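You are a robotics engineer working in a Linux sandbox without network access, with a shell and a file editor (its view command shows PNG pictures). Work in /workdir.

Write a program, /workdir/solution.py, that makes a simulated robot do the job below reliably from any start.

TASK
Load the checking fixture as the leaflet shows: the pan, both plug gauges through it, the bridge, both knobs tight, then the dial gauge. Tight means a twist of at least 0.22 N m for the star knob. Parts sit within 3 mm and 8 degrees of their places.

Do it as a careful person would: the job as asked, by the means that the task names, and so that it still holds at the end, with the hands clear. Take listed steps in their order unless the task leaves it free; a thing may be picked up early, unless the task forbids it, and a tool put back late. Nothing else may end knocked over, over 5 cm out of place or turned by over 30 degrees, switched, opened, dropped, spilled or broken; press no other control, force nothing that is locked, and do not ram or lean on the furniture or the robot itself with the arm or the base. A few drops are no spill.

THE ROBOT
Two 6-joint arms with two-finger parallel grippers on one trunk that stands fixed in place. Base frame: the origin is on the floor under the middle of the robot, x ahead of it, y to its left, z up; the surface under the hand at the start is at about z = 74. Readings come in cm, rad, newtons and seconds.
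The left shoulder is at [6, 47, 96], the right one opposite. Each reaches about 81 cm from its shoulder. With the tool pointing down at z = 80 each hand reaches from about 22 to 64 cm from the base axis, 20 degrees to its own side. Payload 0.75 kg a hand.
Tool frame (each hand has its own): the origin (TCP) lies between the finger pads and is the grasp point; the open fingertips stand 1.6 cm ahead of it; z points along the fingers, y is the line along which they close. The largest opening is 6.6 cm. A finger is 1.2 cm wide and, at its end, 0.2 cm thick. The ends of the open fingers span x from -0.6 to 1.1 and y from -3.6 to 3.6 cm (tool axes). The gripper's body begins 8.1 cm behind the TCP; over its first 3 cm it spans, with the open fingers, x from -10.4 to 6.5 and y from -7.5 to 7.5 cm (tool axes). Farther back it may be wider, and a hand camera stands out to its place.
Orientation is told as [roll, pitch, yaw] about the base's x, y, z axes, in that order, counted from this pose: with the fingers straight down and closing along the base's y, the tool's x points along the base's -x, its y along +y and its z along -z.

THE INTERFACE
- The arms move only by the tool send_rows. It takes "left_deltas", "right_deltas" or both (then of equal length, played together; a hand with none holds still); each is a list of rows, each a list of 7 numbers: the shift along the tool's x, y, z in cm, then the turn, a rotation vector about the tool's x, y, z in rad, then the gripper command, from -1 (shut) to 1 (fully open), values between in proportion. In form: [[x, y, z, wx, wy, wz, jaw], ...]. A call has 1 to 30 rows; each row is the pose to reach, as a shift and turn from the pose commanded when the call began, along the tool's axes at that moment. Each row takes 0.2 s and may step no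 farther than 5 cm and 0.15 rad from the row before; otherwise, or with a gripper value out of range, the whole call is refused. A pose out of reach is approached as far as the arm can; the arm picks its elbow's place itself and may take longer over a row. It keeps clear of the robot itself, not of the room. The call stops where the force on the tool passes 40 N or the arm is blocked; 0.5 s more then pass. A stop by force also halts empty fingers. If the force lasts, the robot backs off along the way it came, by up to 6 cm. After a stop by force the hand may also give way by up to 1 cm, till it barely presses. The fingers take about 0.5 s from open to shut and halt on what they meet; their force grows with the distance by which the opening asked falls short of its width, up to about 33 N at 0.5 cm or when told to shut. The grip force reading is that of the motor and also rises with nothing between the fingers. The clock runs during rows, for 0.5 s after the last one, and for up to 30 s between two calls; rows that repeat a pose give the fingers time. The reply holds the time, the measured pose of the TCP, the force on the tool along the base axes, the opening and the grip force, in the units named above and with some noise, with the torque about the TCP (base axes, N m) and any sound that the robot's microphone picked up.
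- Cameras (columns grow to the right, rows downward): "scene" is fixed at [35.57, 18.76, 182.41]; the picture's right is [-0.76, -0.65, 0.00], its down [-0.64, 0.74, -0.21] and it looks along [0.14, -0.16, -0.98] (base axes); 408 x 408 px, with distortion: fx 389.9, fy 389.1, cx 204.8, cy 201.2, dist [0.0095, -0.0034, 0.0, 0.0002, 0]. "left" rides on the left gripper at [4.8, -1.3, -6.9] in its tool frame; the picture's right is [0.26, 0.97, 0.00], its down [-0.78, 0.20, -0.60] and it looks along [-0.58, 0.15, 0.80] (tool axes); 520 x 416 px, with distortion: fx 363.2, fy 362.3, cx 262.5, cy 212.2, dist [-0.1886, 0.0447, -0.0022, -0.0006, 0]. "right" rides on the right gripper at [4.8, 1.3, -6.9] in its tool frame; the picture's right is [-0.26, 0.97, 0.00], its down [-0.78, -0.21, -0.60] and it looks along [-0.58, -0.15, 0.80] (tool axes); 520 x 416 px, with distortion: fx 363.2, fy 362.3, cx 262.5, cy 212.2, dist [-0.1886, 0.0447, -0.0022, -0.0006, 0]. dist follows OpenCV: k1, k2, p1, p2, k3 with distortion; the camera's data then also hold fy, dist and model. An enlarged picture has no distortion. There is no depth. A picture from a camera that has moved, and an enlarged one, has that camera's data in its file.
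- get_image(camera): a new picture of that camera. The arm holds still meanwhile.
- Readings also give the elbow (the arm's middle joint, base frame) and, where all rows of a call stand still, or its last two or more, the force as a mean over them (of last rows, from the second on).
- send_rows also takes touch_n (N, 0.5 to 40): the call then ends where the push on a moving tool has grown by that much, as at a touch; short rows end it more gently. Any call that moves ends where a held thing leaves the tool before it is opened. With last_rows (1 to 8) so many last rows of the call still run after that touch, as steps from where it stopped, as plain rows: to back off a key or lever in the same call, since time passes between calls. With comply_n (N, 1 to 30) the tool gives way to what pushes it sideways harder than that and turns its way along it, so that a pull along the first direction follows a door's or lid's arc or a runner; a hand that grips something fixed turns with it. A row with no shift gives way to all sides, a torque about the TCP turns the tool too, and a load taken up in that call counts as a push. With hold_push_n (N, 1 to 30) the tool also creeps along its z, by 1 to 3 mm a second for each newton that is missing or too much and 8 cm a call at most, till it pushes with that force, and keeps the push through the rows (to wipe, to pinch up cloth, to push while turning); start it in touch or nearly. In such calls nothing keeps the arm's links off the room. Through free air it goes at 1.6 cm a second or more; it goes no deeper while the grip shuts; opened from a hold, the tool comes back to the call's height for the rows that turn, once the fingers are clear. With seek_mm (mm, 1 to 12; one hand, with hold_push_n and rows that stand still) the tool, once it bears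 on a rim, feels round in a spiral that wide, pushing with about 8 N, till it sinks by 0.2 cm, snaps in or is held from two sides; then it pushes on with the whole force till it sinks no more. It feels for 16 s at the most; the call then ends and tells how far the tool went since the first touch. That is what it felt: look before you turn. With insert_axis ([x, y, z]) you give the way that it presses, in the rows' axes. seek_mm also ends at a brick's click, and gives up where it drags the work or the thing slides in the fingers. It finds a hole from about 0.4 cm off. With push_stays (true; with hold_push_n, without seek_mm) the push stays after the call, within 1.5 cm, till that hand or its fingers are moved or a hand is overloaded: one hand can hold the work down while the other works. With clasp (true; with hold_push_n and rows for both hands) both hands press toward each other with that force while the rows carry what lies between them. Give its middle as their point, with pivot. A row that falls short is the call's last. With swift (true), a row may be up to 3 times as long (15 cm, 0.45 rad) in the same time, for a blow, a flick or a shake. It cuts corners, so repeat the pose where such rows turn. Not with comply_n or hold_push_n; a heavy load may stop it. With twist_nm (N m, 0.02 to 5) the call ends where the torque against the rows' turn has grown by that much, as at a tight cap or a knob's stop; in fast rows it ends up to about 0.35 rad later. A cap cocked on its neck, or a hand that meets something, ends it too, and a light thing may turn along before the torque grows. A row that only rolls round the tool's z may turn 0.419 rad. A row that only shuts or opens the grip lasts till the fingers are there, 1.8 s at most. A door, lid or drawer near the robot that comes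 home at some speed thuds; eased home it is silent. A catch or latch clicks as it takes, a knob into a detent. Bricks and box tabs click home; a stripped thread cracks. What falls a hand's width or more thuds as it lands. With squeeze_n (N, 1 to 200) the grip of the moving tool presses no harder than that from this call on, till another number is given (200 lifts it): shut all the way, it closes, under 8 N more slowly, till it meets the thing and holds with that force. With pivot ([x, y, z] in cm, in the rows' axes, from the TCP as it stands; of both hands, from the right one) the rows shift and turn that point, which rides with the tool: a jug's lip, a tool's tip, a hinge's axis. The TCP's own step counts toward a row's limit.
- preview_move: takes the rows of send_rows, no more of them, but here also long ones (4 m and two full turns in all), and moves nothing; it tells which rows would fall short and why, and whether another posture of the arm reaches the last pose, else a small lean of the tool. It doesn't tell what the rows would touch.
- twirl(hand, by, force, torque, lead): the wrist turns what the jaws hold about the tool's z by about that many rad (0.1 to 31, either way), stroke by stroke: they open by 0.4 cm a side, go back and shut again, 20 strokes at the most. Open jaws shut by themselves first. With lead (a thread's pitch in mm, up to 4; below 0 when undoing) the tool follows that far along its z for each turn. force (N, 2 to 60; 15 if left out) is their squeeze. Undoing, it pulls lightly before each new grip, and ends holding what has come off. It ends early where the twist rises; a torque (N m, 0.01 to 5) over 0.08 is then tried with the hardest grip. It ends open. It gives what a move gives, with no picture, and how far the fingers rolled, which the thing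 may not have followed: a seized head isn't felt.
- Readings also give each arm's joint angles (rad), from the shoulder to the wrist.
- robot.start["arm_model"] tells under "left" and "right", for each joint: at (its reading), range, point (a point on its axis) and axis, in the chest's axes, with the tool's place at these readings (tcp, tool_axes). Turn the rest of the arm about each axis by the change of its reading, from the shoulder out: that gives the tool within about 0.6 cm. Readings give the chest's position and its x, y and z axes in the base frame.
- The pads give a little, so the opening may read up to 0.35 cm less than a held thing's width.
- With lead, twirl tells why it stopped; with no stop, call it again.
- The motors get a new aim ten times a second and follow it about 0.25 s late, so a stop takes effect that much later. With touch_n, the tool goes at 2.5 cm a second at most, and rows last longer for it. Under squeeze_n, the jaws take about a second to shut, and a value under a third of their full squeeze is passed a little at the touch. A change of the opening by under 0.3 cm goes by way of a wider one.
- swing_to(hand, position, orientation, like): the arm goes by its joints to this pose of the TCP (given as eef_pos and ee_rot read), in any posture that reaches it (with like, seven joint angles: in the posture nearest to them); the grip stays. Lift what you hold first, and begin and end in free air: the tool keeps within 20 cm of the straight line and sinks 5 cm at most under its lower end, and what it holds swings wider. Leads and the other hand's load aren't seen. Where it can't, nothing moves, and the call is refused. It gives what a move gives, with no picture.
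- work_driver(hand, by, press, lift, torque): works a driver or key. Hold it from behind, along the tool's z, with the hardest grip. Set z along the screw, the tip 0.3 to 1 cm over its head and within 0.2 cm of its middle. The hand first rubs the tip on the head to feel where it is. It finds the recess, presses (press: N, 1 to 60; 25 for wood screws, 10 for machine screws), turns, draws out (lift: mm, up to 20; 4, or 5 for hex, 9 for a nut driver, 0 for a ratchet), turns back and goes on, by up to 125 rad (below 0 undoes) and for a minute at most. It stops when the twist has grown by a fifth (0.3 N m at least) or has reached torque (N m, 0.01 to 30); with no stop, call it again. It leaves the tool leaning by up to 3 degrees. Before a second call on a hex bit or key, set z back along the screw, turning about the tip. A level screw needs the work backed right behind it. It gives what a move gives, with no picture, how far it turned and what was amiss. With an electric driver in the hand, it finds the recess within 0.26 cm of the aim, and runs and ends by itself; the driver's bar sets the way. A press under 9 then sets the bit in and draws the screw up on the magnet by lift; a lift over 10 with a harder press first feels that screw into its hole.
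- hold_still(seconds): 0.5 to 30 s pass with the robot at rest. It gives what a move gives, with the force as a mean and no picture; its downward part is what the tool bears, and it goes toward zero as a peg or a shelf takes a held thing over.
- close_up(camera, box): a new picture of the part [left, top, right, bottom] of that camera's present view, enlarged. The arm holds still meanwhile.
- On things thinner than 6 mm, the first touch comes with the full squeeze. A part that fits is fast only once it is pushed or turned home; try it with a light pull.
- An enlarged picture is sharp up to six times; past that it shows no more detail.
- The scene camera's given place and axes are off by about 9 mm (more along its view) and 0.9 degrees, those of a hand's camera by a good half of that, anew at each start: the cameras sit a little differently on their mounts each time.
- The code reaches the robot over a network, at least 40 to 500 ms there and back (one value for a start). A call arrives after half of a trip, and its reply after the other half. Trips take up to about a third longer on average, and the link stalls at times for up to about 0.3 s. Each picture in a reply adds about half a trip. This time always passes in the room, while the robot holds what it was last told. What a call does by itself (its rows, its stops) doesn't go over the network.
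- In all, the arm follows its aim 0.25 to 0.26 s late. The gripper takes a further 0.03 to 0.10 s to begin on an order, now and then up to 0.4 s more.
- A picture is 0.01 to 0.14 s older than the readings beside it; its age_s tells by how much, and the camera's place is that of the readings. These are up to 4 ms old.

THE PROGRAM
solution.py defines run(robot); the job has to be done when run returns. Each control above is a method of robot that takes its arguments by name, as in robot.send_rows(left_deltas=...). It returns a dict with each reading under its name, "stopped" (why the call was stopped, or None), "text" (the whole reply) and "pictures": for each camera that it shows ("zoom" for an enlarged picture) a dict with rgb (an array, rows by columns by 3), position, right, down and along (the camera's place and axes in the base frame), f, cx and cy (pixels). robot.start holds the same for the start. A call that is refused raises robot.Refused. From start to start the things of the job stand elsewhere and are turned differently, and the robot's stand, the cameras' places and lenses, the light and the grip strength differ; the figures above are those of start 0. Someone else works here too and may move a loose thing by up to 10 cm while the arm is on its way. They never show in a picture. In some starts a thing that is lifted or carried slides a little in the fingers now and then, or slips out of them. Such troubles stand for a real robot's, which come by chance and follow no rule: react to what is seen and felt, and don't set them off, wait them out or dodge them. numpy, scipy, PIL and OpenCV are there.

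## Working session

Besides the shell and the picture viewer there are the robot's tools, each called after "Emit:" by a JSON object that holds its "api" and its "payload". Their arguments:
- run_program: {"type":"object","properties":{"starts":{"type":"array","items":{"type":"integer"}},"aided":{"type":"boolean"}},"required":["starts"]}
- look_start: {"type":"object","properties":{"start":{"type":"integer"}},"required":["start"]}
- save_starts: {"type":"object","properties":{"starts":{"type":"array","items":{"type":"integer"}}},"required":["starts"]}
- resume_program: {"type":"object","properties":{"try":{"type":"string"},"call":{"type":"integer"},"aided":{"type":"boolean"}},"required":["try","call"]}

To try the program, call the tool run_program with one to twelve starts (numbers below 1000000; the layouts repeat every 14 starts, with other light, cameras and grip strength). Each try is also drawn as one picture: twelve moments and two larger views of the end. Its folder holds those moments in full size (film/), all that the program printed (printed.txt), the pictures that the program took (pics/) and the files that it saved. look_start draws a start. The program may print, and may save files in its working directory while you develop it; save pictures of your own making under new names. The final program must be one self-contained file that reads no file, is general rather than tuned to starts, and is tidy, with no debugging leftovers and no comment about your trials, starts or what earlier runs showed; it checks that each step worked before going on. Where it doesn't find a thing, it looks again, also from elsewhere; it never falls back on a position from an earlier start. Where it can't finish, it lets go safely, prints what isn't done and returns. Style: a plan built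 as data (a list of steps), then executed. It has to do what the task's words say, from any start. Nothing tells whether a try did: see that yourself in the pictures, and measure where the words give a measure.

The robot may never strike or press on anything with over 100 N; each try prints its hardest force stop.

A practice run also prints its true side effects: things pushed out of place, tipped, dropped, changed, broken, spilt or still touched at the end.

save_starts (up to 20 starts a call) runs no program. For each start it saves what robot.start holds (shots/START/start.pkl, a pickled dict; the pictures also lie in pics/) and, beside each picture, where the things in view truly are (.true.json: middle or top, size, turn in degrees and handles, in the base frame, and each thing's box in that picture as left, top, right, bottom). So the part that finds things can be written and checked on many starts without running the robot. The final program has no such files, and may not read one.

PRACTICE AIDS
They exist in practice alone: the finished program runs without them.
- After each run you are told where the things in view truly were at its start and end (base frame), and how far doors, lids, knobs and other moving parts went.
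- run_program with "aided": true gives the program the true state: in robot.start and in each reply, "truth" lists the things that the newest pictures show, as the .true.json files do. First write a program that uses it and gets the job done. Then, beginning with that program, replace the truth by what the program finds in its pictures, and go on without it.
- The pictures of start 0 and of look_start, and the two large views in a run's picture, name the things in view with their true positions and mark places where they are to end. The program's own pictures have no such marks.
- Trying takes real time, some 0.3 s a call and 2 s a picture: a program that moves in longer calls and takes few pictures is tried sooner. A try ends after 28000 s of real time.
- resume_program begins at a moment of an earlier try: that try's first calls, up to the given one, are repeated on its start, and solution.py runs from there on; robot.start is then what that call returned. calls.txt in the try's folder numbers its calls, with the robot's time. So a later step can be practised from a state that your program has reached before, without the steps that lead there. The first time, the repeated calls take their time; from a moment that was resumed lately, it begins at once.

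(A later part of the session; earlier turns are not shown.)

```bash
cd /workdir && cat src/a_base.py src/f_arm.py
```

```text
"""Loads the checking fixture: the pan, both plug gauges, the bridge, both knobs tight, then the dial gauge.

Every thing has a solid model whose edges are fitted to the cameras' pictures. The fixture is found first and serves
to calibrate both arms. Each part is then looked at closely, picked up (and set down for another grip where it lies
the wrong way), measured in the fingers, lowered into its seat and seen to sit there. PLAN, at the end, lists the steps.
"""
from itertools import product

import cv2
import numpy as np
from scipy import ndimage
from scipy.spatial import ConvexHull
from scipy.spatial.transform import Rotation

# ---------------------------------------------------------------- geometry (cm, rad)
EX, EY, EZ = np.eye(3)
HANDS = ("left", "right")


def unit(v):
    v = np.asarray(v, float)
    return v / (np.linalg.norm(v, axis=-1, keepdims=True) + 1e-12)


def rot(v):
    return cv2.Rodrigues(np.asarray(v, float).reshape(3, 1))[0]


def rotvec(m):
    v = np.array([m[2, 1] - m[1, 2], m[0, 2] - m[2, 0], m[1, 0] - m[0, 1]]) / 2
    s, c = np.sqrt(v @ v), (m[0, 0] + m[1, 1] + m[2, 2] - 1) / 2
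    if c < -0.99:
        return Rotation.from_matrix(m).as_rotvec()
    return v * (np.arctan2(s, c) / s if s > 1e-9 else 1.0)


def pose(r=None, p=(0, 0, 0)):
    t = np.eye(4)
    if r is not None:
        t[:3, :3] = r
    t[:3, 3] = p
    return t


def inv(t):
    return pose(t[:3, :3].T, -t[:3, :3].T @ t[:3, 3])


def twist(t):
    return np.concatenate([t[:3, 3], rotvec(t[:3, :3])])


def apply(t, pts):
    return np.asarray(pts, float) @ t[:3, :3].T + t[:3, 3]


def shifted(t, d):
    return pose(t[:3, :3], t[:3, 3] + d)


def turned(t, w, about):
    r = rot(w)
    return pose(r @ t[:3, :3], about + r @ (t[:3, 3] - about))


def wrap(a, period=2 * np.pi):
    return (a + period / 2) % period - period / 2


def frame(z, y):
    """Axes with the given z and a y as near as may be to the given one."""
    z = unit(z)
    y = unit(y - z * (y @ z))
    return np.column_stack([np.cross(y, z), y, z])


def gap(a, b):
    """Distance and angle between two poses."""
    c = (np.trace(a[:3, :3].T @ b[:3, :3]) - 1) / 2
    return float(np.linalg.norm(a[:3, 3] - b[:3, 3])), float(np.arccos(np.clip(c, -1, 1)))


class Chain:
    """Kinematics of one arm: waist, shoulder, elbow and a ball wrist."""
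    JOINTS = [0, 1, 3, 4, 5, 6]
    TOOL = np.array([[0.0, 0, 1], [0, 1, 0], [-1, 0, 0]])
    upper, crank, fore, hand, longest = 30.585, 0.196, 30.0, 19.974, 60.15

    def __init__(self, model, chest):
        self.sign = np.sign(model["axis"][0][2])
        self.shoulder = np.array(model["point"][1]) + np.round(chest, 1)

    def links(self, q):
        """Tool pose, and a point and the axis of each joint."""
        s = self.sign
        r0 = rot(EZ * s * q[0])
        a = q[1] + self.crank
        elbow = self.shoulder + r0 @ np.array([np.sin(a), 0, np.cos(a)]) * self.upper
        r2 = r0 @ rot(EY * (q[1] + q[2] - np.pi / 2))
        wrist = elbow + r2[:, 0] * self.fore
        r3 = r2 @ rot(EX * s * q[3])
        r4 = r3 @ rot(EY * q[4])
        r5 = r4 @ rot(EX * s * q[5])
        tool = pose(r5 @ self.TOOL, wrist + r4[:, 0] * self.hand)
        points = np.array([self.shoulder, self.shoulder, elbow, wrist, wrist, wrist])
        axes = np.array([EZ * s, r0[:, 1], r0[:, 1], r2[:, 0] * s, r3[:, 1], r4[:, 0] * s])
        return tool, points, axes

    def forward(self, q):
        return self.links(q)[0]

    def stretch(self, t):
        """From the shoulder to the wrist, for one tool pose or many."""
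        return t[..., :3, 3] - t[..., :3, 2] * self.hand - self.shoulder

    def inverse(self, t):
        """Joint angles with the elbow up and the wrist bent down; a wrist out of reach is drawn in."""
        w = self.stretch(t)
        d = np.clip(np.linalg.norm(w, axis=-1), 12.0, self.longest)
        heading, line = np.arctan2(w[..., 1], w[..., 0]), np.arccos(np.clip(w[..., 2] / d, -1, 1))
        a = line - np.arccos((self.upper ** 2 + d * d - self.fore ** 2) / (2 * self.upper * d))
        b = line + np.arccos((self.fore ** 2 + d * d - self.upper ** 2) / (2 * self.fore * d))
        x = np.stack([np.sin(b) * np.cos(heading), np.sin(b) * np.sin(heading), np.cos(b)], -1)
        y = np.stack([-np.sin(heading), np.cos(heading), 0 * b], -1)
        m = np.stack([x, y, np.cross(x, y)], -2) @ t[..., :3, :3] @ self.TOOL.T
        return np.stack([self.sign * heading, a - self.crank, b - a + self.crank,
                         self.sign * np.arctan2(m[..., 1, 0], -m[..., 2, 0]), np.arccos(np.clip(m[..., 0, 0], -1, 1)),
                         self.sign * np.arctan2(m[..., 0, 1], m[..., 0, 2])], -1)


def read_pose(reply, hand):
    r = Rotation.from_euler("xyz", reply[hand + "_ee_rot"]).as_matrix() @ np.diag([-1.0, 1, -1])
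    return pose(r, reply[hand + "_eef_pos"])


def camera_pose(picture):
    u, _, vt = np.linalg.svd(np.column_stack([picture["right"], picture["down"], picture["along"]]))
    return pose(u @ vt, picture["position"])


# ---------------------------------------------------------------- one arm
OPEN, EMPTY = 6.6, 0.07     # the jaws' widest opening, and the least that they read with something between them


class Trouble(Exception):
    """Something didn't go as planned; the step has to be taken up afresh."""


def fingers_of(tool, width):
    return [Body(FINGERS[s], pose(p=(0, s * width / 2, 0)), tool) for s in SIDES]


def weigh(told, noise):
    """Square root of an information matrix, once independent noise is added."""
    cover = np.linalg.inv(told + 1e-3 * np.eye(len(told))) + np.diag(np.square(noise))
    return np.linalg.inv(np.linalg.cholesky((cover + cover.T) / 2))


class Arm:
    """Knows where an arm truly is, and moves it in spite of its soft, sticky joints."""
    SAG = np.radians([0, 0.176, 0.085, 0, 0, 0])             # for each N m of weight
    DRAG = np.radians([0.15, 0.55, 0.55, 0.2, 0.3, 0.12])    # how far a moving joint trails its aim
    LOAD_DRAG = np.radians([0, 0.08, 0, 0, 0, 0])            # and how much farther for each N m
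    SHOULDER, WRIST = np.arange(6) == 1, np.arange(6) >= 3
    LOW = np.array([-1.9, -1.3, 0.3, -2.4, 0.3, -2.85])
    HIGH = np.array([1.9, 1.195, 2.7, 2.4, 2.1, 2.85])
    DOUBT = np.array([3, 3, 0.1, 1e-3, 1e-3, 0.03,                  # how far off the base may be,
                      0.007, 0.009, 0.009, 0.044, 0.044, 0.044,     # the joints' readings
                      0.7, 0.7, 0.7, 0.008, 0.008, 0.008])          # and the camera's mount

    def __init__(self, robot, name):
        start = robot.start
        self.robot, self.name = robot, name
        self.chain = Chain(start["arm_model"][name], start["chest position"])
        self.given_mount = inv(read_pose(start, name)) @ camera_pose(start["pictures"][name])
        self.errors, self.sightings = np.zeros(18), []
        self.base, self.offsets, self.mount = self.unpack(self.errors)
        self.bias = np.zeros((2, 6))
        self.opening, self.held, self.grip = OPEN, None, Body(None, pose(p=PAD))
        self.read(start)
        self.aim, self.aim_known = self.slack(), False

    # where it is
    def unpack(self, errors):
        """The base's pose, the joints' offsets and the camera's mount that these errors stand for."""
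        base, offsets, mount = errors.reshape(3, 6)
        return pose(rot(base[3:]), base[:3]), offsets, self.given_mount @ pose(rot(mount[3:]), mount[:3])

    def read(self, reply):
        """Takes in a reply. Its joint angles are rounded, so they are sharpened by its tool pose."""
        q = np.array(reply[self.name + "_joint angles"])[Chain.JOINTS]
        tool, points, axes = self.chain.links(q)
        told = read_pose(reply, self.name)
        jac = np.vstack([np.cross(axes, tool[:3, 3] - points).T / 0.012, axes.T / 0.001, np.eye(6) / 0.0006])
        shift, turn = told[:3, 3] - tool[:3, 3], rotvec(told[:3, :3] @ tool[:3, :3].T)
        miss = np.concatenate([shift / 0.012, turn / 0.001, np.zeros(6)])
        self.reading = q + np.linalg.solve(jac.T @ jac, jac.T @ miss)
        self.width, self.stop = reply[self.name + "_gripper_width"], reply.get("stopped") or ""
        self.twist = -told[:3, 2] @ reply[self.name + "_wrist_torque"]
        self.place()

    def place(self):
        self.q = self.reading + self.offsets
        self.tool = self.grip.parent = Body(None, self.tool_at(self.q))
        self.camera = Body(None, self.mount, self.tool)

    def calibrate(self):
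        """Fits the arm's errors to where its camera was seen to be: in the room, or (no reading) on the hand."""
        def misfit(errors):
            base, offsets, mount = self.unpack(errors)
            return np.concatenate([errors / self.DOUBT] + [
                weight @ twist(inv(seen) @ (mount if q is None else base @ self.chain.forward(q + offsets) @ mount))
                for q, seen, weight in self.sightings])
        for turn in range(5):
            miss = misfit(self.errors)
            jac = np.column_stack([(misfit(self.errors + 1e-6 * e) - miss) / 1e-6 for e in np.eye(18)])
            odd = np.square(miss[18:].reshape(-1, 6)).sum(1) * (turn > 1)
            trust = np.concatenate([np.ones(18), np.repeat(1 / (1 + odd / 30), 6)])
            self.errors = self.errors - np.linalg.solve(jac.T @ (jac * trust[:, None]), jac.T @ (miss * trust))
        self.base, self.offsets, self.mount = self.unpack(self.errors)
        self.place()

    @property
    def shoulder(self):
        return apply(self.base, self.chain.shoulder)

    def tool_at(self, q):
        return self.base @ self.chain.forward(q)

    def joints(self, t):
        return self.chain.inverse(inv(self.base) @ t)

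    def burden(self, q, kg):
        """How hard the shoulder works with so much in the hand: 0 while it lifts with ease, 1 where it barely can."""
        chain, slope = self.chain, q[..., 1] + q[..., 2]
        hand = np.cos(q[..., 4]) * np.sin(slope) + np.sin(q[..., 4]) * np.cos(q[..., 3]) * np.cos(slope)
        kg_cm = ((2.2 + kg) * chain.upper * np.sin(q[..., 1] + chain.crank) + (1.35 + kg) * chain.fore * np.sin(slope)
                 + (6.7 + kg * chain.hand) * hand)
        return np.maximum(kg_cm - 116, 0) / 15

    def strain(self, t, kg=0.0):
        """How awkward tool poses are for the arm; inf where they are beyond its reach or its strength."""
        t = inv(self.base) @ t
        q, far = self.chain.inverse(t), np.linalg.norm(self.chain.stretch(t), axis=-1)
        burden = self.burden(q, kg)
        cost = (0.5 * np.clip((far - 57) / 3, 0, 1) ** 2 + 0.3 * np.clip((32 - far) / 10, 0, 1) ** 2
                + 0.4 * np.clip((q[..., 1] - 1.15) / 0.045, 0, 1) ** 2
                + 0.4 * np.clip((0.8 - q[..., 4]) / 0.5, 0, 1) ** 2
                + 0.05 * q[..., 3] ** 2 + 0.015 * q[..., 5] ** 2 + 6 * burden ** 2)
        return np.where((far < 59.8) & (burden < 1) & (q > self.LOW).all(-1) & (q < self.HIGH).all(-1), cost, np.inf)

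    def limbs(self, q):
        _, points, axes = self.chain.links(q)
        return [Body(FOREARM, self.base @ pose(frame(b - a, axes[1]), b)) for a, b in (points[1:3], points[2:4])]

    def bulk(self, tool):
        return [Body(PALM, parent=tool), Body(LENS, self.given_mount, tool)]

    def bodies(self, q=None):
        """The arm's solids as it stands, or as it would stand with other joint angles."""
        tool = self.tool if q is None else Body(None, self.tool_at(q))
        return fingers_of(tool, self.width) + self.bulk(tool) + self.limbs(self.q if q is None else q)

    def solve(self, goal, point, q=None, lever=1.0):
        """Joint angles that take a point of the tool to its place at the goal pose.

        The waist is held still, and so is the elbow unless the shoulder is at its end."""
        q, goal = np.array(self.q if q is None else q), inv(self.base) @ goal
        weight = np.array([1, 1, 1, 1, 1, lever])
        for free in ([1, 3, 4, 5], [2, 3, 4, 5]):
            for _ in range(4):
                tool, points, axes = self.chain.links(q)
                at = apply(tool, point)
                jac = (np.hstack([np.cross(axes, at - points), axes]) * weight)[free].T
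                miss = np.concatenate([apply(goal, point) - at, rotvec(goal[:3, :3] @ tool[:3, :3].T)]) * weight
                q[free] += np.linalg.solve(jac.T @ jac + 1e-4 * np.eye(4), jac.T @ miss)
            if q[1] <= self.HIGH[1]:
                break
            q[1] = self.HIGH[1]
        return q

    def column(self, goal, point, heights, lever=1.0):
        """Postures that take a point of the tool to these heights above its place at the goal."""
        return [self.solve(shifted(goal, EZ * h), point, lever=lever) for h in heights]

    def raised(self, q, by):
        """Joint angles with the tool about so much higher, by the shoulder alone."""
        reach = np.hypot(*(self.chain.forward(q)[:2, 3] - self.chain.shoulder[:2]))
        return q - self.SHOULDER * by / reach

    # how it moves
    def lag(self, q, way):
        """Where the joints come to rest beside their aims after moving this way (0: not moving)."""
        tool, points, axes = self.chain.links(q)
        weight = np.zeros(6)
        masses = ((0.8, points[1:3].mean(0), 2), (0.9, points[2:4].mean(0), 3), (0.9, apply(tool, -12.5 * EZ), 6))
        for kg, at, count in masses:
            weight[:count] += (np.cross(at - points, -0.0981 * kg * EZ) * axes).sum(1)[:count]
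        learnt = (self.bias[0] * (1 - way) + self.bias[1] * (1 + way)) / 2
        return self.SAG * weight - way * (self.DRAG + self.LOAD_DRAG * np.abs(weight)) + learnt

    def slack(self):
        """The aims that leave no pull in the joints as they stand."""
        return self.reading - self.lag(self.q, np.zeros(6))

    def play(self, aims, **options):
        """Sends joint aims as rows. Tells whether they ran to their end."""
        rows, last = [], self.aim
        only_rolls = np.abs(np.array(aims) - last)[:, :5].max() < 1e-6
        for aim in aims:
            shift, turn = gap(self.chain.forward(last), self.chain.forward(aim))
            steps = abs(aim[5] - last[5]) / 0.41 if only_rolls else max(shift / 4.6, turn / 0.138)
            rows += list(np.linspace(last, aim, 2 + int(steps))[1:])
            last = aim
        for i in range(0, len(rows), 30):
            origin = inv(self.chain.forward(self.aim))
            deltas = [[*map(float, twist(origin @ self.chain.forward(aim))), float(2 * self.opening / OPEN - 1)]
                      for aim in rows[i:i + 30]]
            reply = self.robot.send_rows(**{self.name + "_deltas": deltas}, **options)
            self.read(reply)
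            if self.stop:
                self.aim, self.aim_known = self.slack(), False
                return False
            self.aim = rows[i + len(deltas) - 1]
            self.aim_known &= "out of reach" not in reply["text"]
        return True

    def follow(self, path):
        """Leads the joints along a path, a row for each point, and learns from where they end."""
        way, last, aims = np.zeros(6), self.q, []
        for q in path:
            way, last = np.where(np.abs(q - last) > 1e-5, np.sign(q - last), way), q
            aims.append(q - self.offsets - self.lag(q, way))
        ended = self.play(aims + aims[-1:])
        if ended:
            miss = np.clip(self.q - last, -0.012, 0.012) * 0.8
            self.bias = np.clip(self.bias + miss * [way <= 0, way >= 0], -0.025, 0.025)
        return ended

    def glide(self, path, pace=1.0):
        """Moves through free air along a path of joint angles, easing in and out. A burdened shoulder rises slowly."""
        path = np.vstack([self.q, path])
        poses = [self.chain.forward(q) for q in path]
        steps = np.array([gap(a, b) for a, b in zip(poses, poses[1:])]) / [4.0, 0.125]
        steps = np.maximum(steps.max(1), np.abs(np.diff(path, axis=0)).max(1) / 0.16) / pace
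        if self.held:
            burden = self.burden(path[:-1], KILOS.get(self.held.kind, 0.0))
            steps = np.maximum(steps, -np.diff(path[:, 1]) * burden / 0.0035)
        along = np.concatenate([[0], np.cumsum(steps + 1e-9)])
        count = int(np.ceil(along[-1] + min(3, 2 * np.sqrt(along[-1]))))
        speed = np.minimum(1, np.minimum(np.arange(count) + 0.7, count - np.arange(count) - 0.6) / 3)
        marks = np.cumsum(speed) / speed.sum() * along[-1]
        if not self.follow(np.column_stack([np.interp(marks, along, joint) for joint in path.T])):
            raise Trouble(f"the {self.name} arm was stopped on its way")

    def rest(self):
        """Lets the joints stand where they are, with no pull left in them."""
        self.follow([self.q])

    def set_jaws(self, opening, **options):
        self.opening = float(np.clip(opening, 0, OPEN))
        self.play([self.aim] * 2, **options)

    def renew_aim(self):
        """After a stop the commanded pose is known only roughly: in free air, set it anew."""
        aim = self.slack()
        t = self.chain.forward(aim)
        turn = Rotation.from_matrix(t[:3, :3] @ np.diag([-1.0, 1, -1])).as_euler("xyz")
        try:
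            reply = self.robot.swing_to(hand=self.name, position=t[:3, 3].tolist(), orientation=turn.tolist(),
                                        like=np.insert(aim, 2, 0).tolist())
        except self.robot.Refused:
            return
        self.read(reply)
        self.aim, self.aim_known = aim, not self.stop

    def miss(self, goal, point, lever):
        """How far from its place at the goal a point of the tool would land if the shoulder alone were lowered."""
        q = self.solve(goal, point, lever=lever)
        landing = self.tool_at(np.where(self.SHOULDER, q, self.q))
        askew = rotvec(self.tool_at(q)[:3, :3] @ landing[:3, :3].T)[2]
        return np.hypot(np.linalg.norm(apply(landing, point) - apply(goal, point)), askew * lever)

    def urge(self, q, moving):
        """One small step toward joint angles; only the moving joints are pulled past their friction."""
        way = np.clip((q - self.q) / 0.002, -1, 1) * moving
        return self.play([q - self.offsets - self.lag(q, way)] * 2)

    def settle(self, goal, point, within=0.15):
        """Takes a point of the tool the last millimetres down to its place at the goal, and rests there.

        Returns how far above that place it ends."""
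        last, extra, rested = np.inf, 0.0, False
        for _ in range(12):
            off = apply(self.tool.pose, point) - apply(goal, point)
            moving = np.where(self.WRIST, 0.6 * (np.hypot(*off[:2]) > within), off[2] > 0.22)
            last, extra = off[2], min(extra + 0.0025, 0.01) if off[2] > last - 0.05 else 0.0
            if off[2] < -0.4:
                self.glide(self.column(goal, point, [0.5, 1.0, 0.4]), 0.08)
            elif moving.any():
                q = self.solve(shifted(goal, EZ * off[2] * (1 - 0.6 * moving[1])), point)
                self.urge(q + extra * (moving == 1) * (q > self.q + 1e-4), moving)
            elif rested:
                return off[2]
            else:
                self.rest()
            rested = off[2] >= -0.4 and not moving.any()
        self.rest()
        return (apply(self.tool.pose, point) - apply(goal, point))[2]

    def spin(self, axis, point, by, pace):
        """Joint aims that turn the tool about a line of its own, by pace rad a row."""
        tool = self.tool.pose
        angles = np.linspace(0, by, int(abs(by) / pace) + 2)
        path = self.joints(np.array([tool @ turned(np.eye(4), axis * a, point) for a in angles]))
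        way = np.clip(np.diff(path, axis=0) / 0.002, -1, 1)
        return self.aim + path[1:] - path[0] + way * self.DRAG

    def trim(self, goal, point, within, lever=1.0):
        """Sets the wrist so that lowering the shoulder alone takes a point of the tool to its place at the goal."""
        for _ in range(5):
            if self.miss(goal, point, lever) > within:
                self.urge(np.where(self.WRIST, self.solve(goal, point, lever=lever), self.q), 0.6 * self.WRIST)
```

```bash
cd /workdir && cat src/g_cell.py dev/hook.py exp/main.py
```

```text
# ---------------------------------------------------------------- the cell: looking, finding, travelling
LOOSE = (BRIDGE, PAN, ROUND_PLUG, SQUARE_PLUG, KNOB, KNOB, DIAL)
CAMERA_DOUBT = (0.1, 0.1, 0.1, 0.003, 0.003, 0.003)


def lens_of(picture):
    """A camera's data, with the size of its pictures and its colour cast."""
    chroma = View(picture["rgb"], 1.0, (0, 0), None).chroma.reshape(-1, 2)
    greys = chroma[np.abs(chroma).max(1) < max(0.25, np.quantile(np.abs(chroma).max(1), 0.2))]
    data = {key: value for key, value in picture.items() if key != "rgb"}
    return data | {"size": np.array(picture["rgb"].shape[1::-1]), "tint": np.median(greys, 0)}


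class Cell:
    """What is known of the bench, with the means to learn more and to move the arms over it."""

    def __init__(self, robot):
        self.robot = robot
        self.lenses = {name: lens_of(picture) for name, picture in robot.start["pictures"].items()}
        self.overhead = Body(None, camera_pose(self.lenses["scene"]))
        self.arms = [Arm(robot, name) for name in HANDS]
        self.stand = Thing(STAND)
        self.place_stand(margin=3.0)
        self.things, self.fixture = [self.stand], None
        self.false_leads, self.failed_grips, self.last_alarm = [], [], np.zeros(3)

    def place_stand(self, margin):
        left, right = (arm.shoulder for arm in self.arms)
        self.stand.local = pose(frame(EZ, left - right), (left + right) / 2 + margin * EX)

    def other(self, arm):
        return self.arms[arm is self.arms[0]]

    def nearest_arm(self, point):
        return min(self.arms, key=lambda arm: np.linalg.norm(arm.shoulder - point))

    def besides(self, *things):
        return [t for t in self.things if t not in things]

    def obstacles(self):
        return self.things + [Body(BENCH)]

    # pictures
    def look(self, arm, point=None, span=None):
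        """A view from an arm's camera (None: from overhead), enlarged to span cm about a point if one is given."""
        name, camera = (arm.name, arm.camera) if arm else ("scene", Body(parent=self.overhead))
        lens = self.lenses[name]
        corner, size = np.zeros(2), lens["size"]
        if point is not None:
            p = apply(inv(camera.pose), point)
            depth = max(p[2], 1.0)
            spread = min(p[:2] @ p[:2] / depth ** 2, 1.5)
            distortion = 1 + lens["dist"][0] * spread + lens["dist"][1] * spread ** 2
            uv = p[:2] / depth * distortion * lens["f"] + [lens["cx"], lens["cy"]]
            size = np.round(size * np.clip(span * lens["f"] / depth / size[1], 1 / 6, 1))
            corner = np.clip(np.round(uv - size / 2), 0, lens["size"] - size)
        box = [int(n) for n in (*corner, *(corner + size))]
        zoom = self.robot.close_up(camera=name, box=box)["pictures"]["zoom"]
        arms = [b for a in self.arms for b in (a.bodies()[:2] if a is arm else a.bodies())]
        return View(zoom["rgb"], zoom["f"], (zoom["cx"] - 0.5, zoom["cy"] - 0.5), camera, lens["tint"], arms)

    def anchor(self, views, *others):
        """Corrects the cameras of views by what they show of the fixture, and of other things in known places."""
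        for view in views:
            fit([(view, body) for body in (self.fixture, *others)], self.things, {view.camera: CAMERA_DOUBT})
        return views

    def viewpoints(self, arm, target, distances, slopes):
        """Postures that show the arm's camera a target above the fingers: joint angles, eyes and costs, roll last."""
        turns, rolls = np.arange(18) * np.pi / 9, np.arange(12) * np.pi / 6
        far, slope, turn, roll = np.meshgrid(distances, np.radians(slopes), turns, rolls, indexing="ij")
        angles = np.stack([turn, np.pi / 2 + slope, roll], -1).reshape(-1, 3)
        cameras = np.tile(np.eye(4), (len(angles), 1, 1))
        cameras[:, :3, :3] = Rotation.from_euler("ZYZ", angles).as_matrix()
        cameras[:, :3, 3] = target - cameras[:, :3, 2] * far.reshape(-1, 1)
        tools = cameras @ pose(rot(-0.25 * EX)) @ inv(arm.mount)
        return arm.joints(tools).reshape(-1, 12, 6), cameras[::12, :3, 3], arm.strain(tools).reshape(-1, 12)

    def go_and_see(self, arm, body, distances, slopes, unlike=(), toward=None, room=2.5):
        """Takes an arm's camera to where it sees a body well, from another side than the eyes in unlike do."""
        target = body.middle
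        postures, eyes, cost = self.viewpoints(arm, target, distances, slopes)
        cost += sum(0.12 * np.abs(postures - q).max(-1) for q in (arm.q, arm.q if toward is None else toward))
        postures, cost = postures[np.arange(len(cost)), cost.argmin(1)], cost.min(1)
        for eye in unlike:
            cost += 2.0 * (unit(eyes - target) @ unit(eye - target)) ** 4
        points = apply(body.pose, body.shape.points[::1 + len(body.shape.points) // 60])
        screens = self.besides(body) + self.other(arm).bodies()
        best, least = None, np.inf
        for i in np.argsort(cost):
            if cost[i] >= least:
                break
            if (self.room(arm, postures[i], self.obstacles()) < 2.5
                    or self.room(arm, postures[i], self.reach_of(self.other(arm)), room) < room):
                continue
            hidden = cast(screens, eyes[i], unit(points - eyes[i]))[0] < np.linalg.norm(points - eyes[i], axis=1) - 0.3
            if cost[i] + 2.5 * hidden.mean() < least:
                best, least = postures[i], cost[i] + 2.5 * hidden.mean()
        if best is not None and np.abs(best - arm.q).max() > 0.06:
            self.travel(arm, best, give_way=self.other(arm).held is body)
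            arm.rest()
        return best is not None

    # travelling
    def reach_of(self, arm):
        return arm.bodies() + ([arm.held] if arm.held else [])

    def room(self, arm, q, obstacles, most=3.0):
        """How near an arm in a posture, and what it holds, come to obstacles."""
        movers = arm.bodies(q)
        if arm.held:
            movers.append(Body(arm.held.shape, arm.tool_at(q) @ inv(arm.tool.pose) @ arm.held.pose))
        return room_between(movers, [b for b in obstacles if b is not arm.held], most)

    def way(self, arm, goal, obstacles):
        """A path of joint angles to a goal that clears the obstacles and rises no higher than need be."""
        count = int(np.abs((goal - arm.q) * [60, 60, 40, 20, 20, 12]).sum() / 4) + 2
        line = np.linspace(arm.q, goal, count)
        heights = np.array([arm.tool_at(q)[2, 3] for q in line]) - TABLE
        order = np.argsort(np.arange(count) * 0.618 % 1)
        for margin in (2.2, 1.2, 0.3):
            for floor in (0, 6, 9, 12, 15, 19, 24, 30, 38):
                path = [arm.raised(q, max(0.0, floor - h)) for q, h in zip(line, heights)]
                if all(self.room(arm, path[i], obstacles, margin) >= margin for i in order):
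                    return [*path, goal]
        raise Trouble(f"the {arm.name} arm finds no free way")

    def travel(self, arm, goal, give_way=False):
        """Takes an arm to a posture; the other arm makes way unless this one is to."""
        other = self.other(arm)
        if not arm.aim_known:
            if self.room(arm, arm.q, self.obstacles(), 6.0) < 6.0:
                arm.glide([arm.raised(arm.q, 6.0)])
            arm.renew_aim()
        path = self.way(arm, goal, self.obstacles() + (self.reach_of(other) if give_way else []))
        if not give_way and any(self.room(arm, q, self.reach_of(other), 3.5) < 3.5 for q in path):
            self.park(other)
        arm.glide(path, 0.7 if arm.held else 1.0)

    def park(self, arm):
        """Takes an arm out to its own side, off the bench's working area."""
        side = np.sign(arm.shoulder[1])
        q = arm.chain.inverse(pose(rot(EZ * side * 1.1) @ np.diag([-1.0, 1, -1]), (16.5, 67 * side, TABLE + 28)))
        if np.abs(q - arm.q).max() > 0.1:
            self.travel(arm, q, give_way=True)

    # finding
    def sightings(self, kind, overview, arm, propped=False):
        """Follows up the clues to a kind of thing in an overview: for each a closer view, a score and a pose."""
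        for cue, anchor, size in kind.cues:
            span = 2 * (kind.shape.radius + np.linalg.norm(kind.shape.centre - anchor) + kind.leeway)
            for uv in clues(overview, self.things, cue, size, 8 if cue == "odd" and size < 3 else 3):
                spot = overview.on_level(uv, TABLE + anchor[2])
                view = self.look(arm, spot, span)
                yield view, *search(kind, [view], self.things, view.project(spot), anchor, propped)

    def find(self, kind, overview, arm=None):
        """Takes note of the best sighting of a kind of thing that an overview leads to. Tells whether there is one."""
        best, found = SEEN, []
        for propped in (False, True) if kind in (PAN, BRIDGE) else (False,):
            for view, score, place in self.sightings(kind, overview, arm, propped) if best < LIKELY else ():
                thing = Thing(kind, place)
                score -= 0.1 * sum(k is kind and np.linalg.norm(at - thing.middle) < 3 for k, at in self.false_leads)
                if score > best and is_new(thing, view, self.things):
                    best, found = score, [thing]
                if best > SURE:
                    break
        self.things += found
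        return bool(found)

    def missing(self):
        kinds = [LEAFLET, RACK, *LOOSE]
        for thing in self.things:
            if thing.kind in kinds:
                kinds.remove(thing.kind)
        return kinds

    def overviews(self):
        """Views of the bench, each a greater effort than the one before, with the arm that took it (None: overhead)."""
        yield self.look(None), None
        for arm in self.arms:
            self.park(arm)
        yield self.look(None), None
        middle = self.fixture.pose[1, 3] if self.fixture else 0.0
        lanes = middle + np.array([0, -24, 24, -48, 48])
        for y, x in product(lanes, (34, 60)):
            yield self.look(None, np.array([x, y, TABLE]), 36.0), None
        for y, x in product(lanes, (40, 60, 21)):
            spot = np.array([x, y, TABLE])
            arm = self.nearest_arm(spot)
            if self.go_and_see(arm, Body(KNOB.shape, pose(p=spot)), (28, 34), (45, 60, 75)):
                yield self.look(arm), arm

    def survey(self, needed=LOOSE):
        """Looks for the parts that aren't accounted for, until the needed kinds are."""
        for overview, arm in self.overviews():
            for kind in self.missing():
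                self.find(kind, overview, arm)
            if not any(kind in needed for kind in self.missing()):
                return
        raise Trouble("can't find the " + " and the ".join(kind.name for kind in self.missing()))

    def find_fixture(self):
        """Finds the fixture and what stands by it. All places are counted from the fixture as it is found here."""
        for arm in sorted(self.arms, key=lambda a: -abs(a.tool.pose[1, 3])):
            self.park(arm)
        for overview, arm in self.overviews():
            fits = [register(view, place, 3.0) for view, _, place in self.sightings(FIXTURE, overview, arm)]
            score, fixture, _ = best_of(fits + [(0.0, None, None)])
            if score > SEEN:
                break
        else:
            raise Trouble("can't find the fixture")
        self.things, self.fixture = [self.stand, fixture], fixture
        self.overhead.local = register(self.look(None, fixture.middle, 38.0), fixture.pose, 1e-3)[2]
        overview = self.look(None)
        for kind in self.missing():
            self.find(kind, overview)

    # calibrating
    def sight(self, arm, rough):
        """Learns an arm's errors from a look at the fixture and at its own fingers. Tells whether the look was good."""
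        view, fixture = self.look(arm), self.fixture
        handle = Body(None, arm.camera.pose)
        arm.tool.attach(handle)
        start, tried, coarse = handle.local, [], view.shrunk(6)
        for roll in (-0.07, 0.0, 0.07) if rough else ():
            handle.local = start @ pose(rot(EZ * roll))
            (u, v), score = slide(coarse, [fixture], self.things, 20)
            tried.append((score, handle.local @ pose(rot(np.array([v, -u, 0]) / coarse.f * 0.9))))
        handle.local = best_of(tried + [(0.0, start)])[1]
        for by, reaches in ((6, (5, 3)), (3, (6, 4)), (1, (6, 4, 3)))[0 if rough else 1:]:
            told = fit([(view.shrunk(by), fixture)], self.things, {handle: (3, 3, 3, 0.1, 0.1, 0.1)}, reaches)
        good = agreement([view], fixture, self.things) > SEEN
        if good:
            arm.sightings.append((arm.reading, handle.local, weigh(told, [0.02] * 3 + [0.001] * 3)))
        if good and not rough:
            fingers = [b for b in view.arms if b.parent is arm.tool]
            free = {arm.camera: (0.5, 0.5, 0.5, 0.01, 0.01, 0.01)}
            for by in (3, 1):
                told = fit([(view.shrunk(by), f) for f in fingers], self.things, free, (6, 4))
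            if min(agreement([view], f, self.things) for f in fingers) > SEEN:
                arm.sightings.append((None, arm.camera.local, weigh(told, [0.03] * 3 + [0.003] * 3)))
        arm.calibrate()
        return good

    def calibrate(self, hand):
        """Shows a hand's camera the fixture from postures as unlike as may be."""
        arm = self.arms[HANDS.index(hand)]
        postures, _, cost = self.viewpoints(arm, self.fixture.middle, (24, 30), (40, 55, 72))
        postures, taken, good = postures[cost < 0.6], [], 0
        scale = np.array([2, 1, 1, 1, 1.5, 0.6])
        while good < 7:
            if len(taken) >= 14 or not len(postures):
                raise Trouble(f"the {arm.name} hand's camera doesn't make out the fixture")
            if taken:
                merit = np.min([np.linalg.norm((postures - q) * scale, axis=1) for q in taken], 0)
                merit -= 0.15 * np.abs(postures - arm.q).max(1)
            else:
                merit = -np.abs(postures[:, [3, 5]]).sum(1)
            q = postures[merit.argmax()]
            postures = np.delete(postures, merit.argmax(), 0)
            if self.room(arm, q, self.obstacles(), 7.0) >= (7.0 if good < 2 else 4.0):
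                self.travel(arm, q)
                arm.rest()
                taken.append(q)
                good += self.sight(arm, rough=good < 3)
        self.place_stand(margin=0.0 if self.other(arm).sightings else 3.0)


# ================= dev hooks (not part of the final program)
import pickle, time, os, io, glob, traceback, sys
np.set_printoptions(precision=2, suppress=True, linewidth=200)
cv2.setNumThreads(1)
G = globals()
class Spy:
    def __init__(s, robot):
        s._r, s.start, s.Refused, s.n, s.t = robot, robot.start, robot.Refused, 0, robot.start.get('time_s', 0)
        s.calls = open('calls_dev.txt', 'w', buffering=1); s.last = robot.start
    def __getattr__(s, name):
        f = getattr(s._r, name)
        def g(**kw):
            s.n += 1
            r = f(**kw)
            if 'time_s' in r and 'left_eef_pos' in r:
                s.t = r['time_s']; s.last = r
                h = kw.get('hand') or ('left' if 'left_deltas' in kw else 'right')
                s.calls.write(f"{s.n} {s.t} {name} {h} n{len(kw.get(h+'_deltas',[]))} p{r[h+'_eef_pos']} F{r[h+'_wrist_force']} T{r[h+'_wrist_torque']} w{r[h+'_gripper_width']} g{r[h+'_grip_force']} q{r[h+'_joint angles']}\n")
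                extra = [l for l in r['text'].split('\n') if not l.startswith(('time_s', 'left_', 'right_', 'chest', 'left joints allow', 'right joints allow', 'stops so far', 'stopped in'))]
                if extra or r['stopped'] and 'torque grew' not in r['stopped']: log('  !', name, r['stopped'], extra)
            return r
        return g
SPY = None; LOGF = None; PIC = [0]
def log(*a):
    print(f'[{SPY.n} {SPY.t:.0f}s]', *a, file=LOGF)
def overlay(view, bodies, scene):
    im = (255 * (view.rgb / 255.) ** .75).astype(np.uint8)
    for b in bodies:
        e = Edges(view, b, scene)
        if not len(e.uv): continue
        e.search(4); w = e.match(2.0)[2]
        for p, k in zip(e.uv, w):
            cv2.circle(im, tuple(np.round(p * 16).astype(int).tolist()), 14, (0, 255, 255) if k > .3 else (255, 0, 0), -1, cv2.LINE_AA, 4)
    out = np.zeros((416, im.shape[1], 3), np.uint8); out[:im.shape[0]] = im[:416]
    return out
def shot(tag, views, bodies, scene):
    os.makedirs('dbg', exist_ok=True)
    cv2.imwrite(f'dbg/{SPY.n:04d}_{tag}.jpg', np.hstack([overlay(v, bodies, scene) for v in views])[:, :, ::-1], [1, 90])
class P(pickle.Pickler):
    def persistent_id(s, o):
        if isinstance(o, Spy): return 'SPY'
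        return NAMES.get(id(o))
class U(pickle.Unpickler):
    def persistent_load(s, n): return eval(n, G)
    def load(s):
        r = super().load(); c = r[0]
        if not hasattr(c, 'stand'): c.stand = Thing(STAND); c.place_stand(0.0); c.things.insert(0, c.stand)
        return r
NAMES = {}
for _k, _v in list(G.items()):
    if isinstance(_v, (Shape, Kind)) or (isinstance(_v, type) and _v.__module__ == Body.__module__ and _k[0] != '_'):
        NAMES[id(_v)] = _k
        if isinstance(_v, Kind): NAMES[id(_v.shape)] = _k + '.shape'
for _k in SIDES: NAMES[id(FINGERS[_k])] = f'FINGERS[{_k}]'
View.__getstate__ = lambda s: (cv2.imencode('.jpg', s.rgb, [1, 97, cv2.IMWRITE_JPEG_SAMPLING_FACTOR, cv2.IMWRITE_JPEG_SAMPLING_FACTOR_444])[1], s.f, s.centre, s.camera, s.tint, s.arms)
View.__setstate__ = lambda s, st: View.__init__(s, st[0] if st[0].ndim == 3 else cv2.imdecode(st[0], 1), *st[1:])
def dump(name, obj):
    os.makedirs('dbg', exist_ok=True)
    with open(f'dbg/{name}.pkl', 'wb') as f: P(f).dump(obj)
def key_of(r): return '_'.join(f'{x:.0f}' for x in (r['time_s'], *r['left_eef_pos'], *r['right_eef_pos']))
def checkpoint(cell, tag):
    cell.arms[0].rest()
    dump(f'ck_{SPY.n:04d}', (cell, SPY.n, {k: SPY.last[k] for k in ('time_s', 'left_eef_pos', 'right_eef_pos')}))
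    log('CHECKPOINT', tag)
def restore():
    path = open('/workdir/dev/resume.txt').read().strip()
    cell, SPY.n, _ = U(open(path, 'rb')).load()
    if not isinstance(SPY.n, int): SPY.n = int(os.path.basename(path)[:4])
    else: log('resumed', _, {k: SPY.start[k] for k in _})
    return cell
def desc(b):
    t = b.pose
    return f'{b.kind.name[:6]} {b.middle} tilt {np.degrees(np.arccos(np.clip(t[2,2],-1,1))):.1f}'
def tw(t):
    x = twist(t); return f'{x[:3]*10}mm {np.degrees(x[3:])}deg'
def after(cls, name):
    def deco(h):
        f = getattr(cls, name)
        def g(self, *a, **k):
            it = h(self, *a, **k); next(it)
            try: r = f(self, *a, **k)
            except Trouble:
                LAST['draw'] = False
                if name in ('inspect', 'check_unmoved'): shot('FAIL' + name, LOOKS[-2:], [a[1]], self.things); log('fail', name, desc(a[1]), LAST.get('score'))
                raise
            try: it.send(r)
            except StopIteration: pass
            return r
        setattr(cls, name, g)
    return deco
@after(Cell, 'find')
def _(c, kind, ov, arm=None):
    r = yield
    log('find', kind.name, desc(c.things[-1]) if r else 'NONE')
@after(Cell, 'sight')
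def _(c, arm, rough):
    r = yield
    if not r: log('sight failed', arm.name)
@after(Cell, 'calibrate')
def _(c, hand):
    yield
    arm = c.arms[HANDS.index(hand)]
    res = np.array([twist(inv(seen) @ (arm.mount if q is None else arm.tool_at(q + arm.offsets) @ arm.mount)) for q, seen, w in arm.sightings])
    chi = [float(np.square(w @ r).sum().round()) * (-1 if q is None else 1) for r, (q, _, w) in zip(res, arm.sightings)]
    e = arm.errors; log('calibrated', arm.name, 'base', e[:3], np.degrees(e[3:6]), 'off', np.degrees(e[6:12]), 'mount', e[12:15], np.degrees(e[15:]), 'chi', chi)
@after(Handler, 'inspect')
def _(c, arm, part, toward=None):
    b = part.middle
    yield
    views = LOOKS[-2:]
    log('inspect', arm.name, desc(part), 'moved', part.middle - b, f'low {part.lowest - TABLE:.2f} score {agreement(views, part, c.things):.2f}')
    shot('inspect', views, [part], c.things)
@after(Route, 'first')
def _(r):
    yield
    def d(x):
        T = r.tool(x); g = r.grips[x[3]]
        return f'{HANDS[x[1]][0]}@{x[0] if x[0] < r.source else "s" + str(x[0] - r.source)}({T[0,3]:.0f},{T[1,3]:.0f}) lean{np.degrees(np.arccos(np.clip(-T[2,2],-1,1))):.0f} a{np.degrees(np.arccos(np.clip(-g[2,2],-1,1))):.0f} o{r.openings[x]-r.widths[x[3]]:.1f} c{r.costs[x]:.1f}'
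    log('route', r.part.kind.name[:6], f'{r.total:.1f}', ' > '.join(map(d, r.easiest()[1])))
@after(Handler, 'pick')
def _(c, route, choice):
    yield
    log('picked', route.part.kind.name, 'width', c.arms[choice[1]].width, 'of', route.widths[choice[3]])
LOOKS = []; LAST = {}
@after(Handler, 'check_unmoved')
def _(*a):
    yield
@after(Cell, 'look')
def _(c, *a, **k):
    v = yield
    LOOKS.append(v); del LOOKS[:-3]
    if LAST.get('keep'):
        f = io.BytesIO(); P(f).dump((c, LOOKS, LAST['keep'][-1])); LAST['state'] = f.getvalue()
def keeper(name):
    f = getattr(Handler, name)
    def g(c, *a):
        LAST.setdefault('keep', []).append(a); LAST['state'] = None
        try: return f(c, *a)
        finally:
            LAST['keep'].pop()
            if LAST['state'] and LOGF is not sys.stdout: os.makedirs('dbg', exist_ok=True); open(f'dbg/{SPY.n:04d}_{name}.pkl', 'wb').write(LAST['state'])
            LAST['state'] = None
    setattr(Handler, name, g)
for _n in ('gauge_grip', 'locate', 'inspect', 'check_unmoved'): keeper(_n)
_agreement = agreement
def agreement(views, body, scene):
    s = _agreement(views, body, scene); LAST['score'] = s
    if LAST.get('draw'): LAST['im'] = [overlay(v, [body], scene) for v in views]
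    return s
def save(tag, ims):
    os.makedirs('dbg', exist_ok=True); cv2.imwrite(f'dbg/{SPY.n:04d}_{tag}.jpg', np.hstack(ims)[:, :, ::-1], [1, 90])
@after(Handler, 'gauge_grip')
def _(c, arm, watcher):
    part = arm.held; b = inv(arm.grip.pose) @ part.pose; LAST['draw'] = True
    ok = yield
    LAST['draw'] = False
    log('gauge', 'W' if watcher else 'S', desc(part), f"score {LAST['score']:.2f}", 'change', tw(inv(arm.grip.pose) @ part.pose @ inv(b)) if ok else 'REJECTED')
    save('gauge', LAST['im'])
@after(Handler, 'locate')
def _(c, part, target, cams):
    b = part.middle
    yield
    log('located', desc(part), 'in fixture', apply(inv(c.fixture.pose), part.pose[:3, 3]), 'moved', part.middle - b, f"score {LAST['score']:.2f}")
    shot('locate', LOOKS[-len(cams):], [part], c.things)
@after(Arm, 'settle')
def _(arm, goal, point, within=0):
    n = SPY.n
    yield
    log('settle', SPY.n - n, (apply(arm.tool.pose, point) - apply(goal, point)) * 10)
SCREW = []
@after(Job, 'screw')
def _(c, name, tight):
    SCREW[:] = [c, name]
    yield
    SCREW.clear()
@after(Job, 'way_left')
def _(c, arm, name):
    r = yield
    k = c.seated[name]
    log('way_left', name, r, 'reckoned', k.pose[2, 3] - c.seat(name)[2, 3] + THREAD); shot('wayleft', LOOKS[-2:], [k], c.things); dump(f'{SPY.n:04d}_wayleft', (c, LOOKS, (arm, name)))
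@after(Job, 'turn_knob')
def _(c, arm, tools, axis, left, tight):
    TURNS[:] = ['']
    r = yield
    log('turned', r, TURNS.pop())
TURNS = []
@after(Job, 'look_over')
def _(c):
    yield
    shot('over', LOOKS[-1:], list(c.seated.values()), c.things); dump('over', (c, LOOKS))
@after(Arm, 'play')
def _(arm, aims, **k):
    q0, w0 = arm.q, arm.width
    r = yield
    if TURNS and 'twist_nm' in k:
        TURNS[0] += f" {np.degrees(abs(arm.q[5] - q0[5])):.0f}:{arm.twist * 100:.0f}{'T' if 'torque' in arm.stop else 'X' if arm.stop else ''}" + (f'(w{arm.width})' if arm.width < 3 else '')
@after(Job, 'stroke')
def _(c, centre):
    arm, tools, axis = yield
    log('stroke', arm.name, (len(tools) - 1) * 10, axis, 'lean', np.degrees(np.arccos(-tools[[0, len(tools) // 2, -1], 2, 2])))
@after(Job, 'sits')
def _(c, part, name, lower=0.0):
    r = yield
    d = part.middle - apply(c.seat(name), part.shape.centre) + EZ * lower
    if np.linalg.norm(d) < 3: log('sits', name, r, d * 10)
_print = print
def print(*a, **k):
    if 'file' in k or LOGF is None or LOGF is sys.stdout: return _print(*a, **k)
    log('PRINT', *a)
@after(Arm, 'trim')
def _(arm, goal, point, within, lever=1.0):
    n = SPY.n
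    yield
    q = arm.q.copy(); q[1] = arm.solve(goal, point, lever=lever)[1]; t = arm.tool_at(q)
    log('trim', SPY.n - n, 'calls; miss', (apply(t, point) - apply(goal, point)) * 10, np.degrees(rotvec(t[:3, :3] @ goal[:3, :3].T)), f'above {(apply(arm.tool.pose, point) - apply(goal, point))[2]:.2f}')
@after(Handler, 'press_down')
def _(c, arm, goal, point, entry, lever):
    n = SPY.n; PRESS[:] = [goal, point]
    r = yield
    PRESS.clear(); log('press', SPY.n - n, f'calls; above {r:.2f} off', (apply(arm.tool.pose, point) - apply(goal, point)) * 10, np.degrees(rotvec(arm.tool.pose[:3, :3] @ goal[:3, :3].T)), 'F', SPY.last[arm.name + '_wrist_force'])
@after(Arm, 'follow')
def _(arm, path):
    q0 = arm.q
    yield
    SPY.calls.write(f'     moved {np.degrees(path[-1] - q0)} miss {np.degrees(arm.q - path[-1])} lag {np.degrees(arm.reading - arm.aim)}\n')
PRESS = []
@after(Arm, 'urge')
def _(arm, q, moving):
    q0 = arm.q
    yield
    SPY.calls.write(f'     urged {np.degrees(q - q0)} went {np.degrees(arm.q - q0)} lag {np.degrees(arm.reading - arm.aim)}\n')
    if PRESS:
        goal, point = PRESS
        SPY.calls.write(f"     P {SPY.n} {(apply(arm.tool.pose, point) - apply(goal, point)) * 10} {np.degrees(rotvec(arm.tool.pose[:3, :3] @ goal[:3, :3].T))} Fz {SPY.last[arm.name + '_wrist_force'][2]}\n")
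def truth(name):
    return [(t['centre'], t['yaw'], t['tilt']) + tuple((k, v) for k, v in t.items() if k not in ('name', 'centre', 'yaw', 'tilt', 'size', 'box', 'foot_top_z')) for t in SPY.last.get('truth', []) if name in t['name']]
def start_dev(robot):
    global SPY, LOGF
    SPY = Spy(robot); LOGF = open('log.txt', 'w', buffering=1)
    return SPY
@after(Job, 'wring')
def _(c, arm, axis, span):
    q0 = arm.q; WR[:] = [[]]
    r = yield
    w = WR.pop()
    if TURNS: TURNS[0] += f" W{np.degrees(abs(arm.q[5] - q0[5])):.0f}:{r * 100:.0f}" + (f'(w{arm.width})' if arm.width < 3 else '')
    log('wring', ' '.join(w))
WR = []
@after(Arm, 'play')
def _(arm, aims, **k):
    r = yield
    if WR: WR[0].append(f'{arm.twist * 100:.0f}/{arm.width * 100 - 300:.0f}')
def run(robot):
    spy=start_dev(robot)
    try:
        if robot.start['time_s']>1: job=restore()
        else: job=Job(spy); job.step=0
        while job.step<len(PLAN):
            title,action,*args=PLAN[job.step]; log('STEP',title)
            if not job.attempt(getattr(Job,action.__name__),*args):
                job.attempt(Job.free_hands, tries=3); job.attempt(Job.withdraw, tries=2)
                log('NOT DONE',title); _print('NOT DONE',title); return
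            job.step+=1
            if job.step>2: checkpoint(job,title)
        log('ALL DONE'); _print('ALL DONE')
    except Exception:
        log(traceback.format_exc()); _print('CRASH')
```

```bash
cd /workdir && cat dev/sub.py dev/off.py dev/sm.sh && sed -n 1,75p src/d_vision.py && ls runs | tail -45
```

```text
def P(f): return '/workdir/'+f if '.' in f else f'/workdir/src/{f}.py'
def sub(f,a,b,n=1):
    f=P(f); s=open(f).read(); assert a in s,(f,a); open(f,'w').write(s.replace(a,b) if n==0 else s.replace(a,b,n))
def cut(f,a,b,new):
    f=P(f); s=open(f).read(); i=s.index(a); j=s.index(b,i) if b else len(s); open(f,'w').write(s[:i]+new+s[j:])
import sys; sys.path.insert(0,'/workdir/dev')
from util import *

for f in sorted(glob.glob('/workdir/src/*.py'))+['/workdir/dev/hook.py']: exec(compile(open(f).read(),f,'exec'))
_src=open('/workdir/dev/shapefit.py').read()
exec(_src[_src.index('from scipy.spatial import cKD'):].replace('def overlay','def overlay2'))
class _S: n=0; t=0
SPY=_S(); LOGF=sys.stdout
def ld(p): return U(open('/workdir/runs/'+p,'rb')).load()
#!/bin/bash
# sm.sh RUN : summary of troubles
for d in /workdir/runs/$1_*; do echo "== $(basename $d)"; grep -E "PRINT|  ! |REJECTED|sight failed|Error|DONE$2" $d/log.txt | grep -v "stops so far: [0-9]*, the hardest at [0-9.]* N'\]$" | sed 's/PRINT Trying again: //; s/; the commanded pose.*//' | cut -c1-${W:-170} | awk '{k=$0; sub(/^\[[^]]*\]/,"",k); if(k==p){n++}else{if(n)print "   x"n+1; n=0; print}; p=k} END{if(n)print "   x"n+1}' | head -${H:-14}; done


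# ---------------------------------------------------------------- fitting models to pictures
# Paint as (log red/green, log blue/green): its hue, the spread of that, and its least strength.
PAINT = {"blue": ((-0.39, 0.31), 0.45, 0.26), "green": ((-0.66, -0.4), 0.45, 0.22),
         "yellow": ((0.17, -1.0), 0.3, 0.45), "orange": ((0.62, -0.95), 0.3, 0.62),
         "wood": ((0.24, -0.36), 0.4, 0.18), "brass": ((0.28, -1.0), 0.5, 0.2)}
DARKNESS = np.array([{"hole": 2, "black": 1, "finger": 1, "white": -1, "rim": -1}.get(m, 0) for m in MATERIALS])


def step_up(x, at, width):
    return 0.5 + 0.5 * np.tanh((x - at) / width)


class View:
    """An undistorted picture, the body of the camera that took it, and the arms' bodies as they then stood."""

    def __init__(self, rgb, f, centre, camera, tint=(0.0, 0.0), arms=()):
        self.rgb, self.f, self.centre = rgb, f, np.array(centre, float)
        self.camera, self.tint, self.arms = camera, tint, list(arms)
        self.size = np.array(rgb.shape[1::-1])
        self.smooth = cv2.GaussianBlur(rgb.astype(np.float32), (0, 0), 0.8)
        log = np.log(self.smooth + 10)
        self.light = np.log(self.smooth.mean(2) + 10)
        self.chroma = np.dstack([log[..., 0] - log[..., 1], log[..., 2] - log[..., 1]]) - np.float32(tint)
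        strength = np.hypot(self.chroma[..., 0], self.chroma[..., 1])
        hue = np.arctan2(self.chroma[..., 1], self.chroma[..., 0])
        self.like = np.ones((len(MATERIALS),) + hue.shape, np.float32)
        for name, ((u, v), spread, least) in PAINT.items():
            off = np.abs(wrap(hue - float(np.arctan2(v, u))))
            self.like[MAT[name]] = step_up(strength, least, least / 3) * step_up(-off, -spread, spread / 3)
        self.smaller = {}

    def shrunk(self, by):
        if by == 1:
            return self
        if by not in self.smaller:
            w, h = self.size // by
            rgb = cv2.resize(self.rgb[:h * by, :w * by], (w, h), interpolation=cv2.INTER_AREA)
            self.smaller[by] = View(rgb, self.f / by, (self.centre + 0.5) / by - 0.5, self.camera, self.tint, self.arms)
        return self.smaller[by]

    def scale(self, point):
        """Pixels to the cm at a point."""
        return self.f / np.linalg.norm(point - self.eye)

    def at_grain(self, grain, point):
        return self.shrunk(max(1, round(self.scale(point) / grain)))

    def pixels(self):
        return np.stack(np.meshgrid(np.arange(self.size[0]), np.arange(self.size[1])), -1)

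    @property
    def eye(self):
        return self.camera.pose[:3, 3]

    def project(self, pts):
        p = apply(inv(self.camera.pose), pts)
        return self.centre + self.f * p[..., :2] / np.maximum(p[..., 2:], 1e-3)

    def rays(self, uv):
        d = (np.asarray(uv, float) - self.centre) / self.f
        return unit(np.concatenate([d, np.ones_like(d[..., :1])], -1)) @ self.camera.pose[:3, :3].T

    def on_level(self, uv, z):
        d = self.rays(uv)
        return self.eye + d * ((z - self.eye[2]) / d[..., 2:])

    def inside(self, uv, margin=0):
        return ((uv >= margin) & (uv <= self.size - 1 - margin)).all(-1)

    def border(self, a, b, mat_a, mat_b):
        """How well (0 to 1) pixels a and b look like two sides of a border between these materials."""
        def index(uv):
            uv = np.rint(uv).astype(np.int32)
032_start221
033_start221
034_start229
035_start235
035_start236
035_start237
035_start238
035_start239
035_start240
035_start241
035_start242
035_start243
035_start244
035_start245
035_start246
036_start247
036_start248
036_start249
036_start250
036_start251
036_start252
036_start253
036_start254
036_start255
036_start256
036_start257
036_start258
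037_start259
037_start260
037_start261
037_start262
037_start263
037_start264
037_start265
037_start266
037_start267
037_start268
037_start269
037_start271
038_start279
038_start280
038_start281
038_start282
038_start293
038_start294
```

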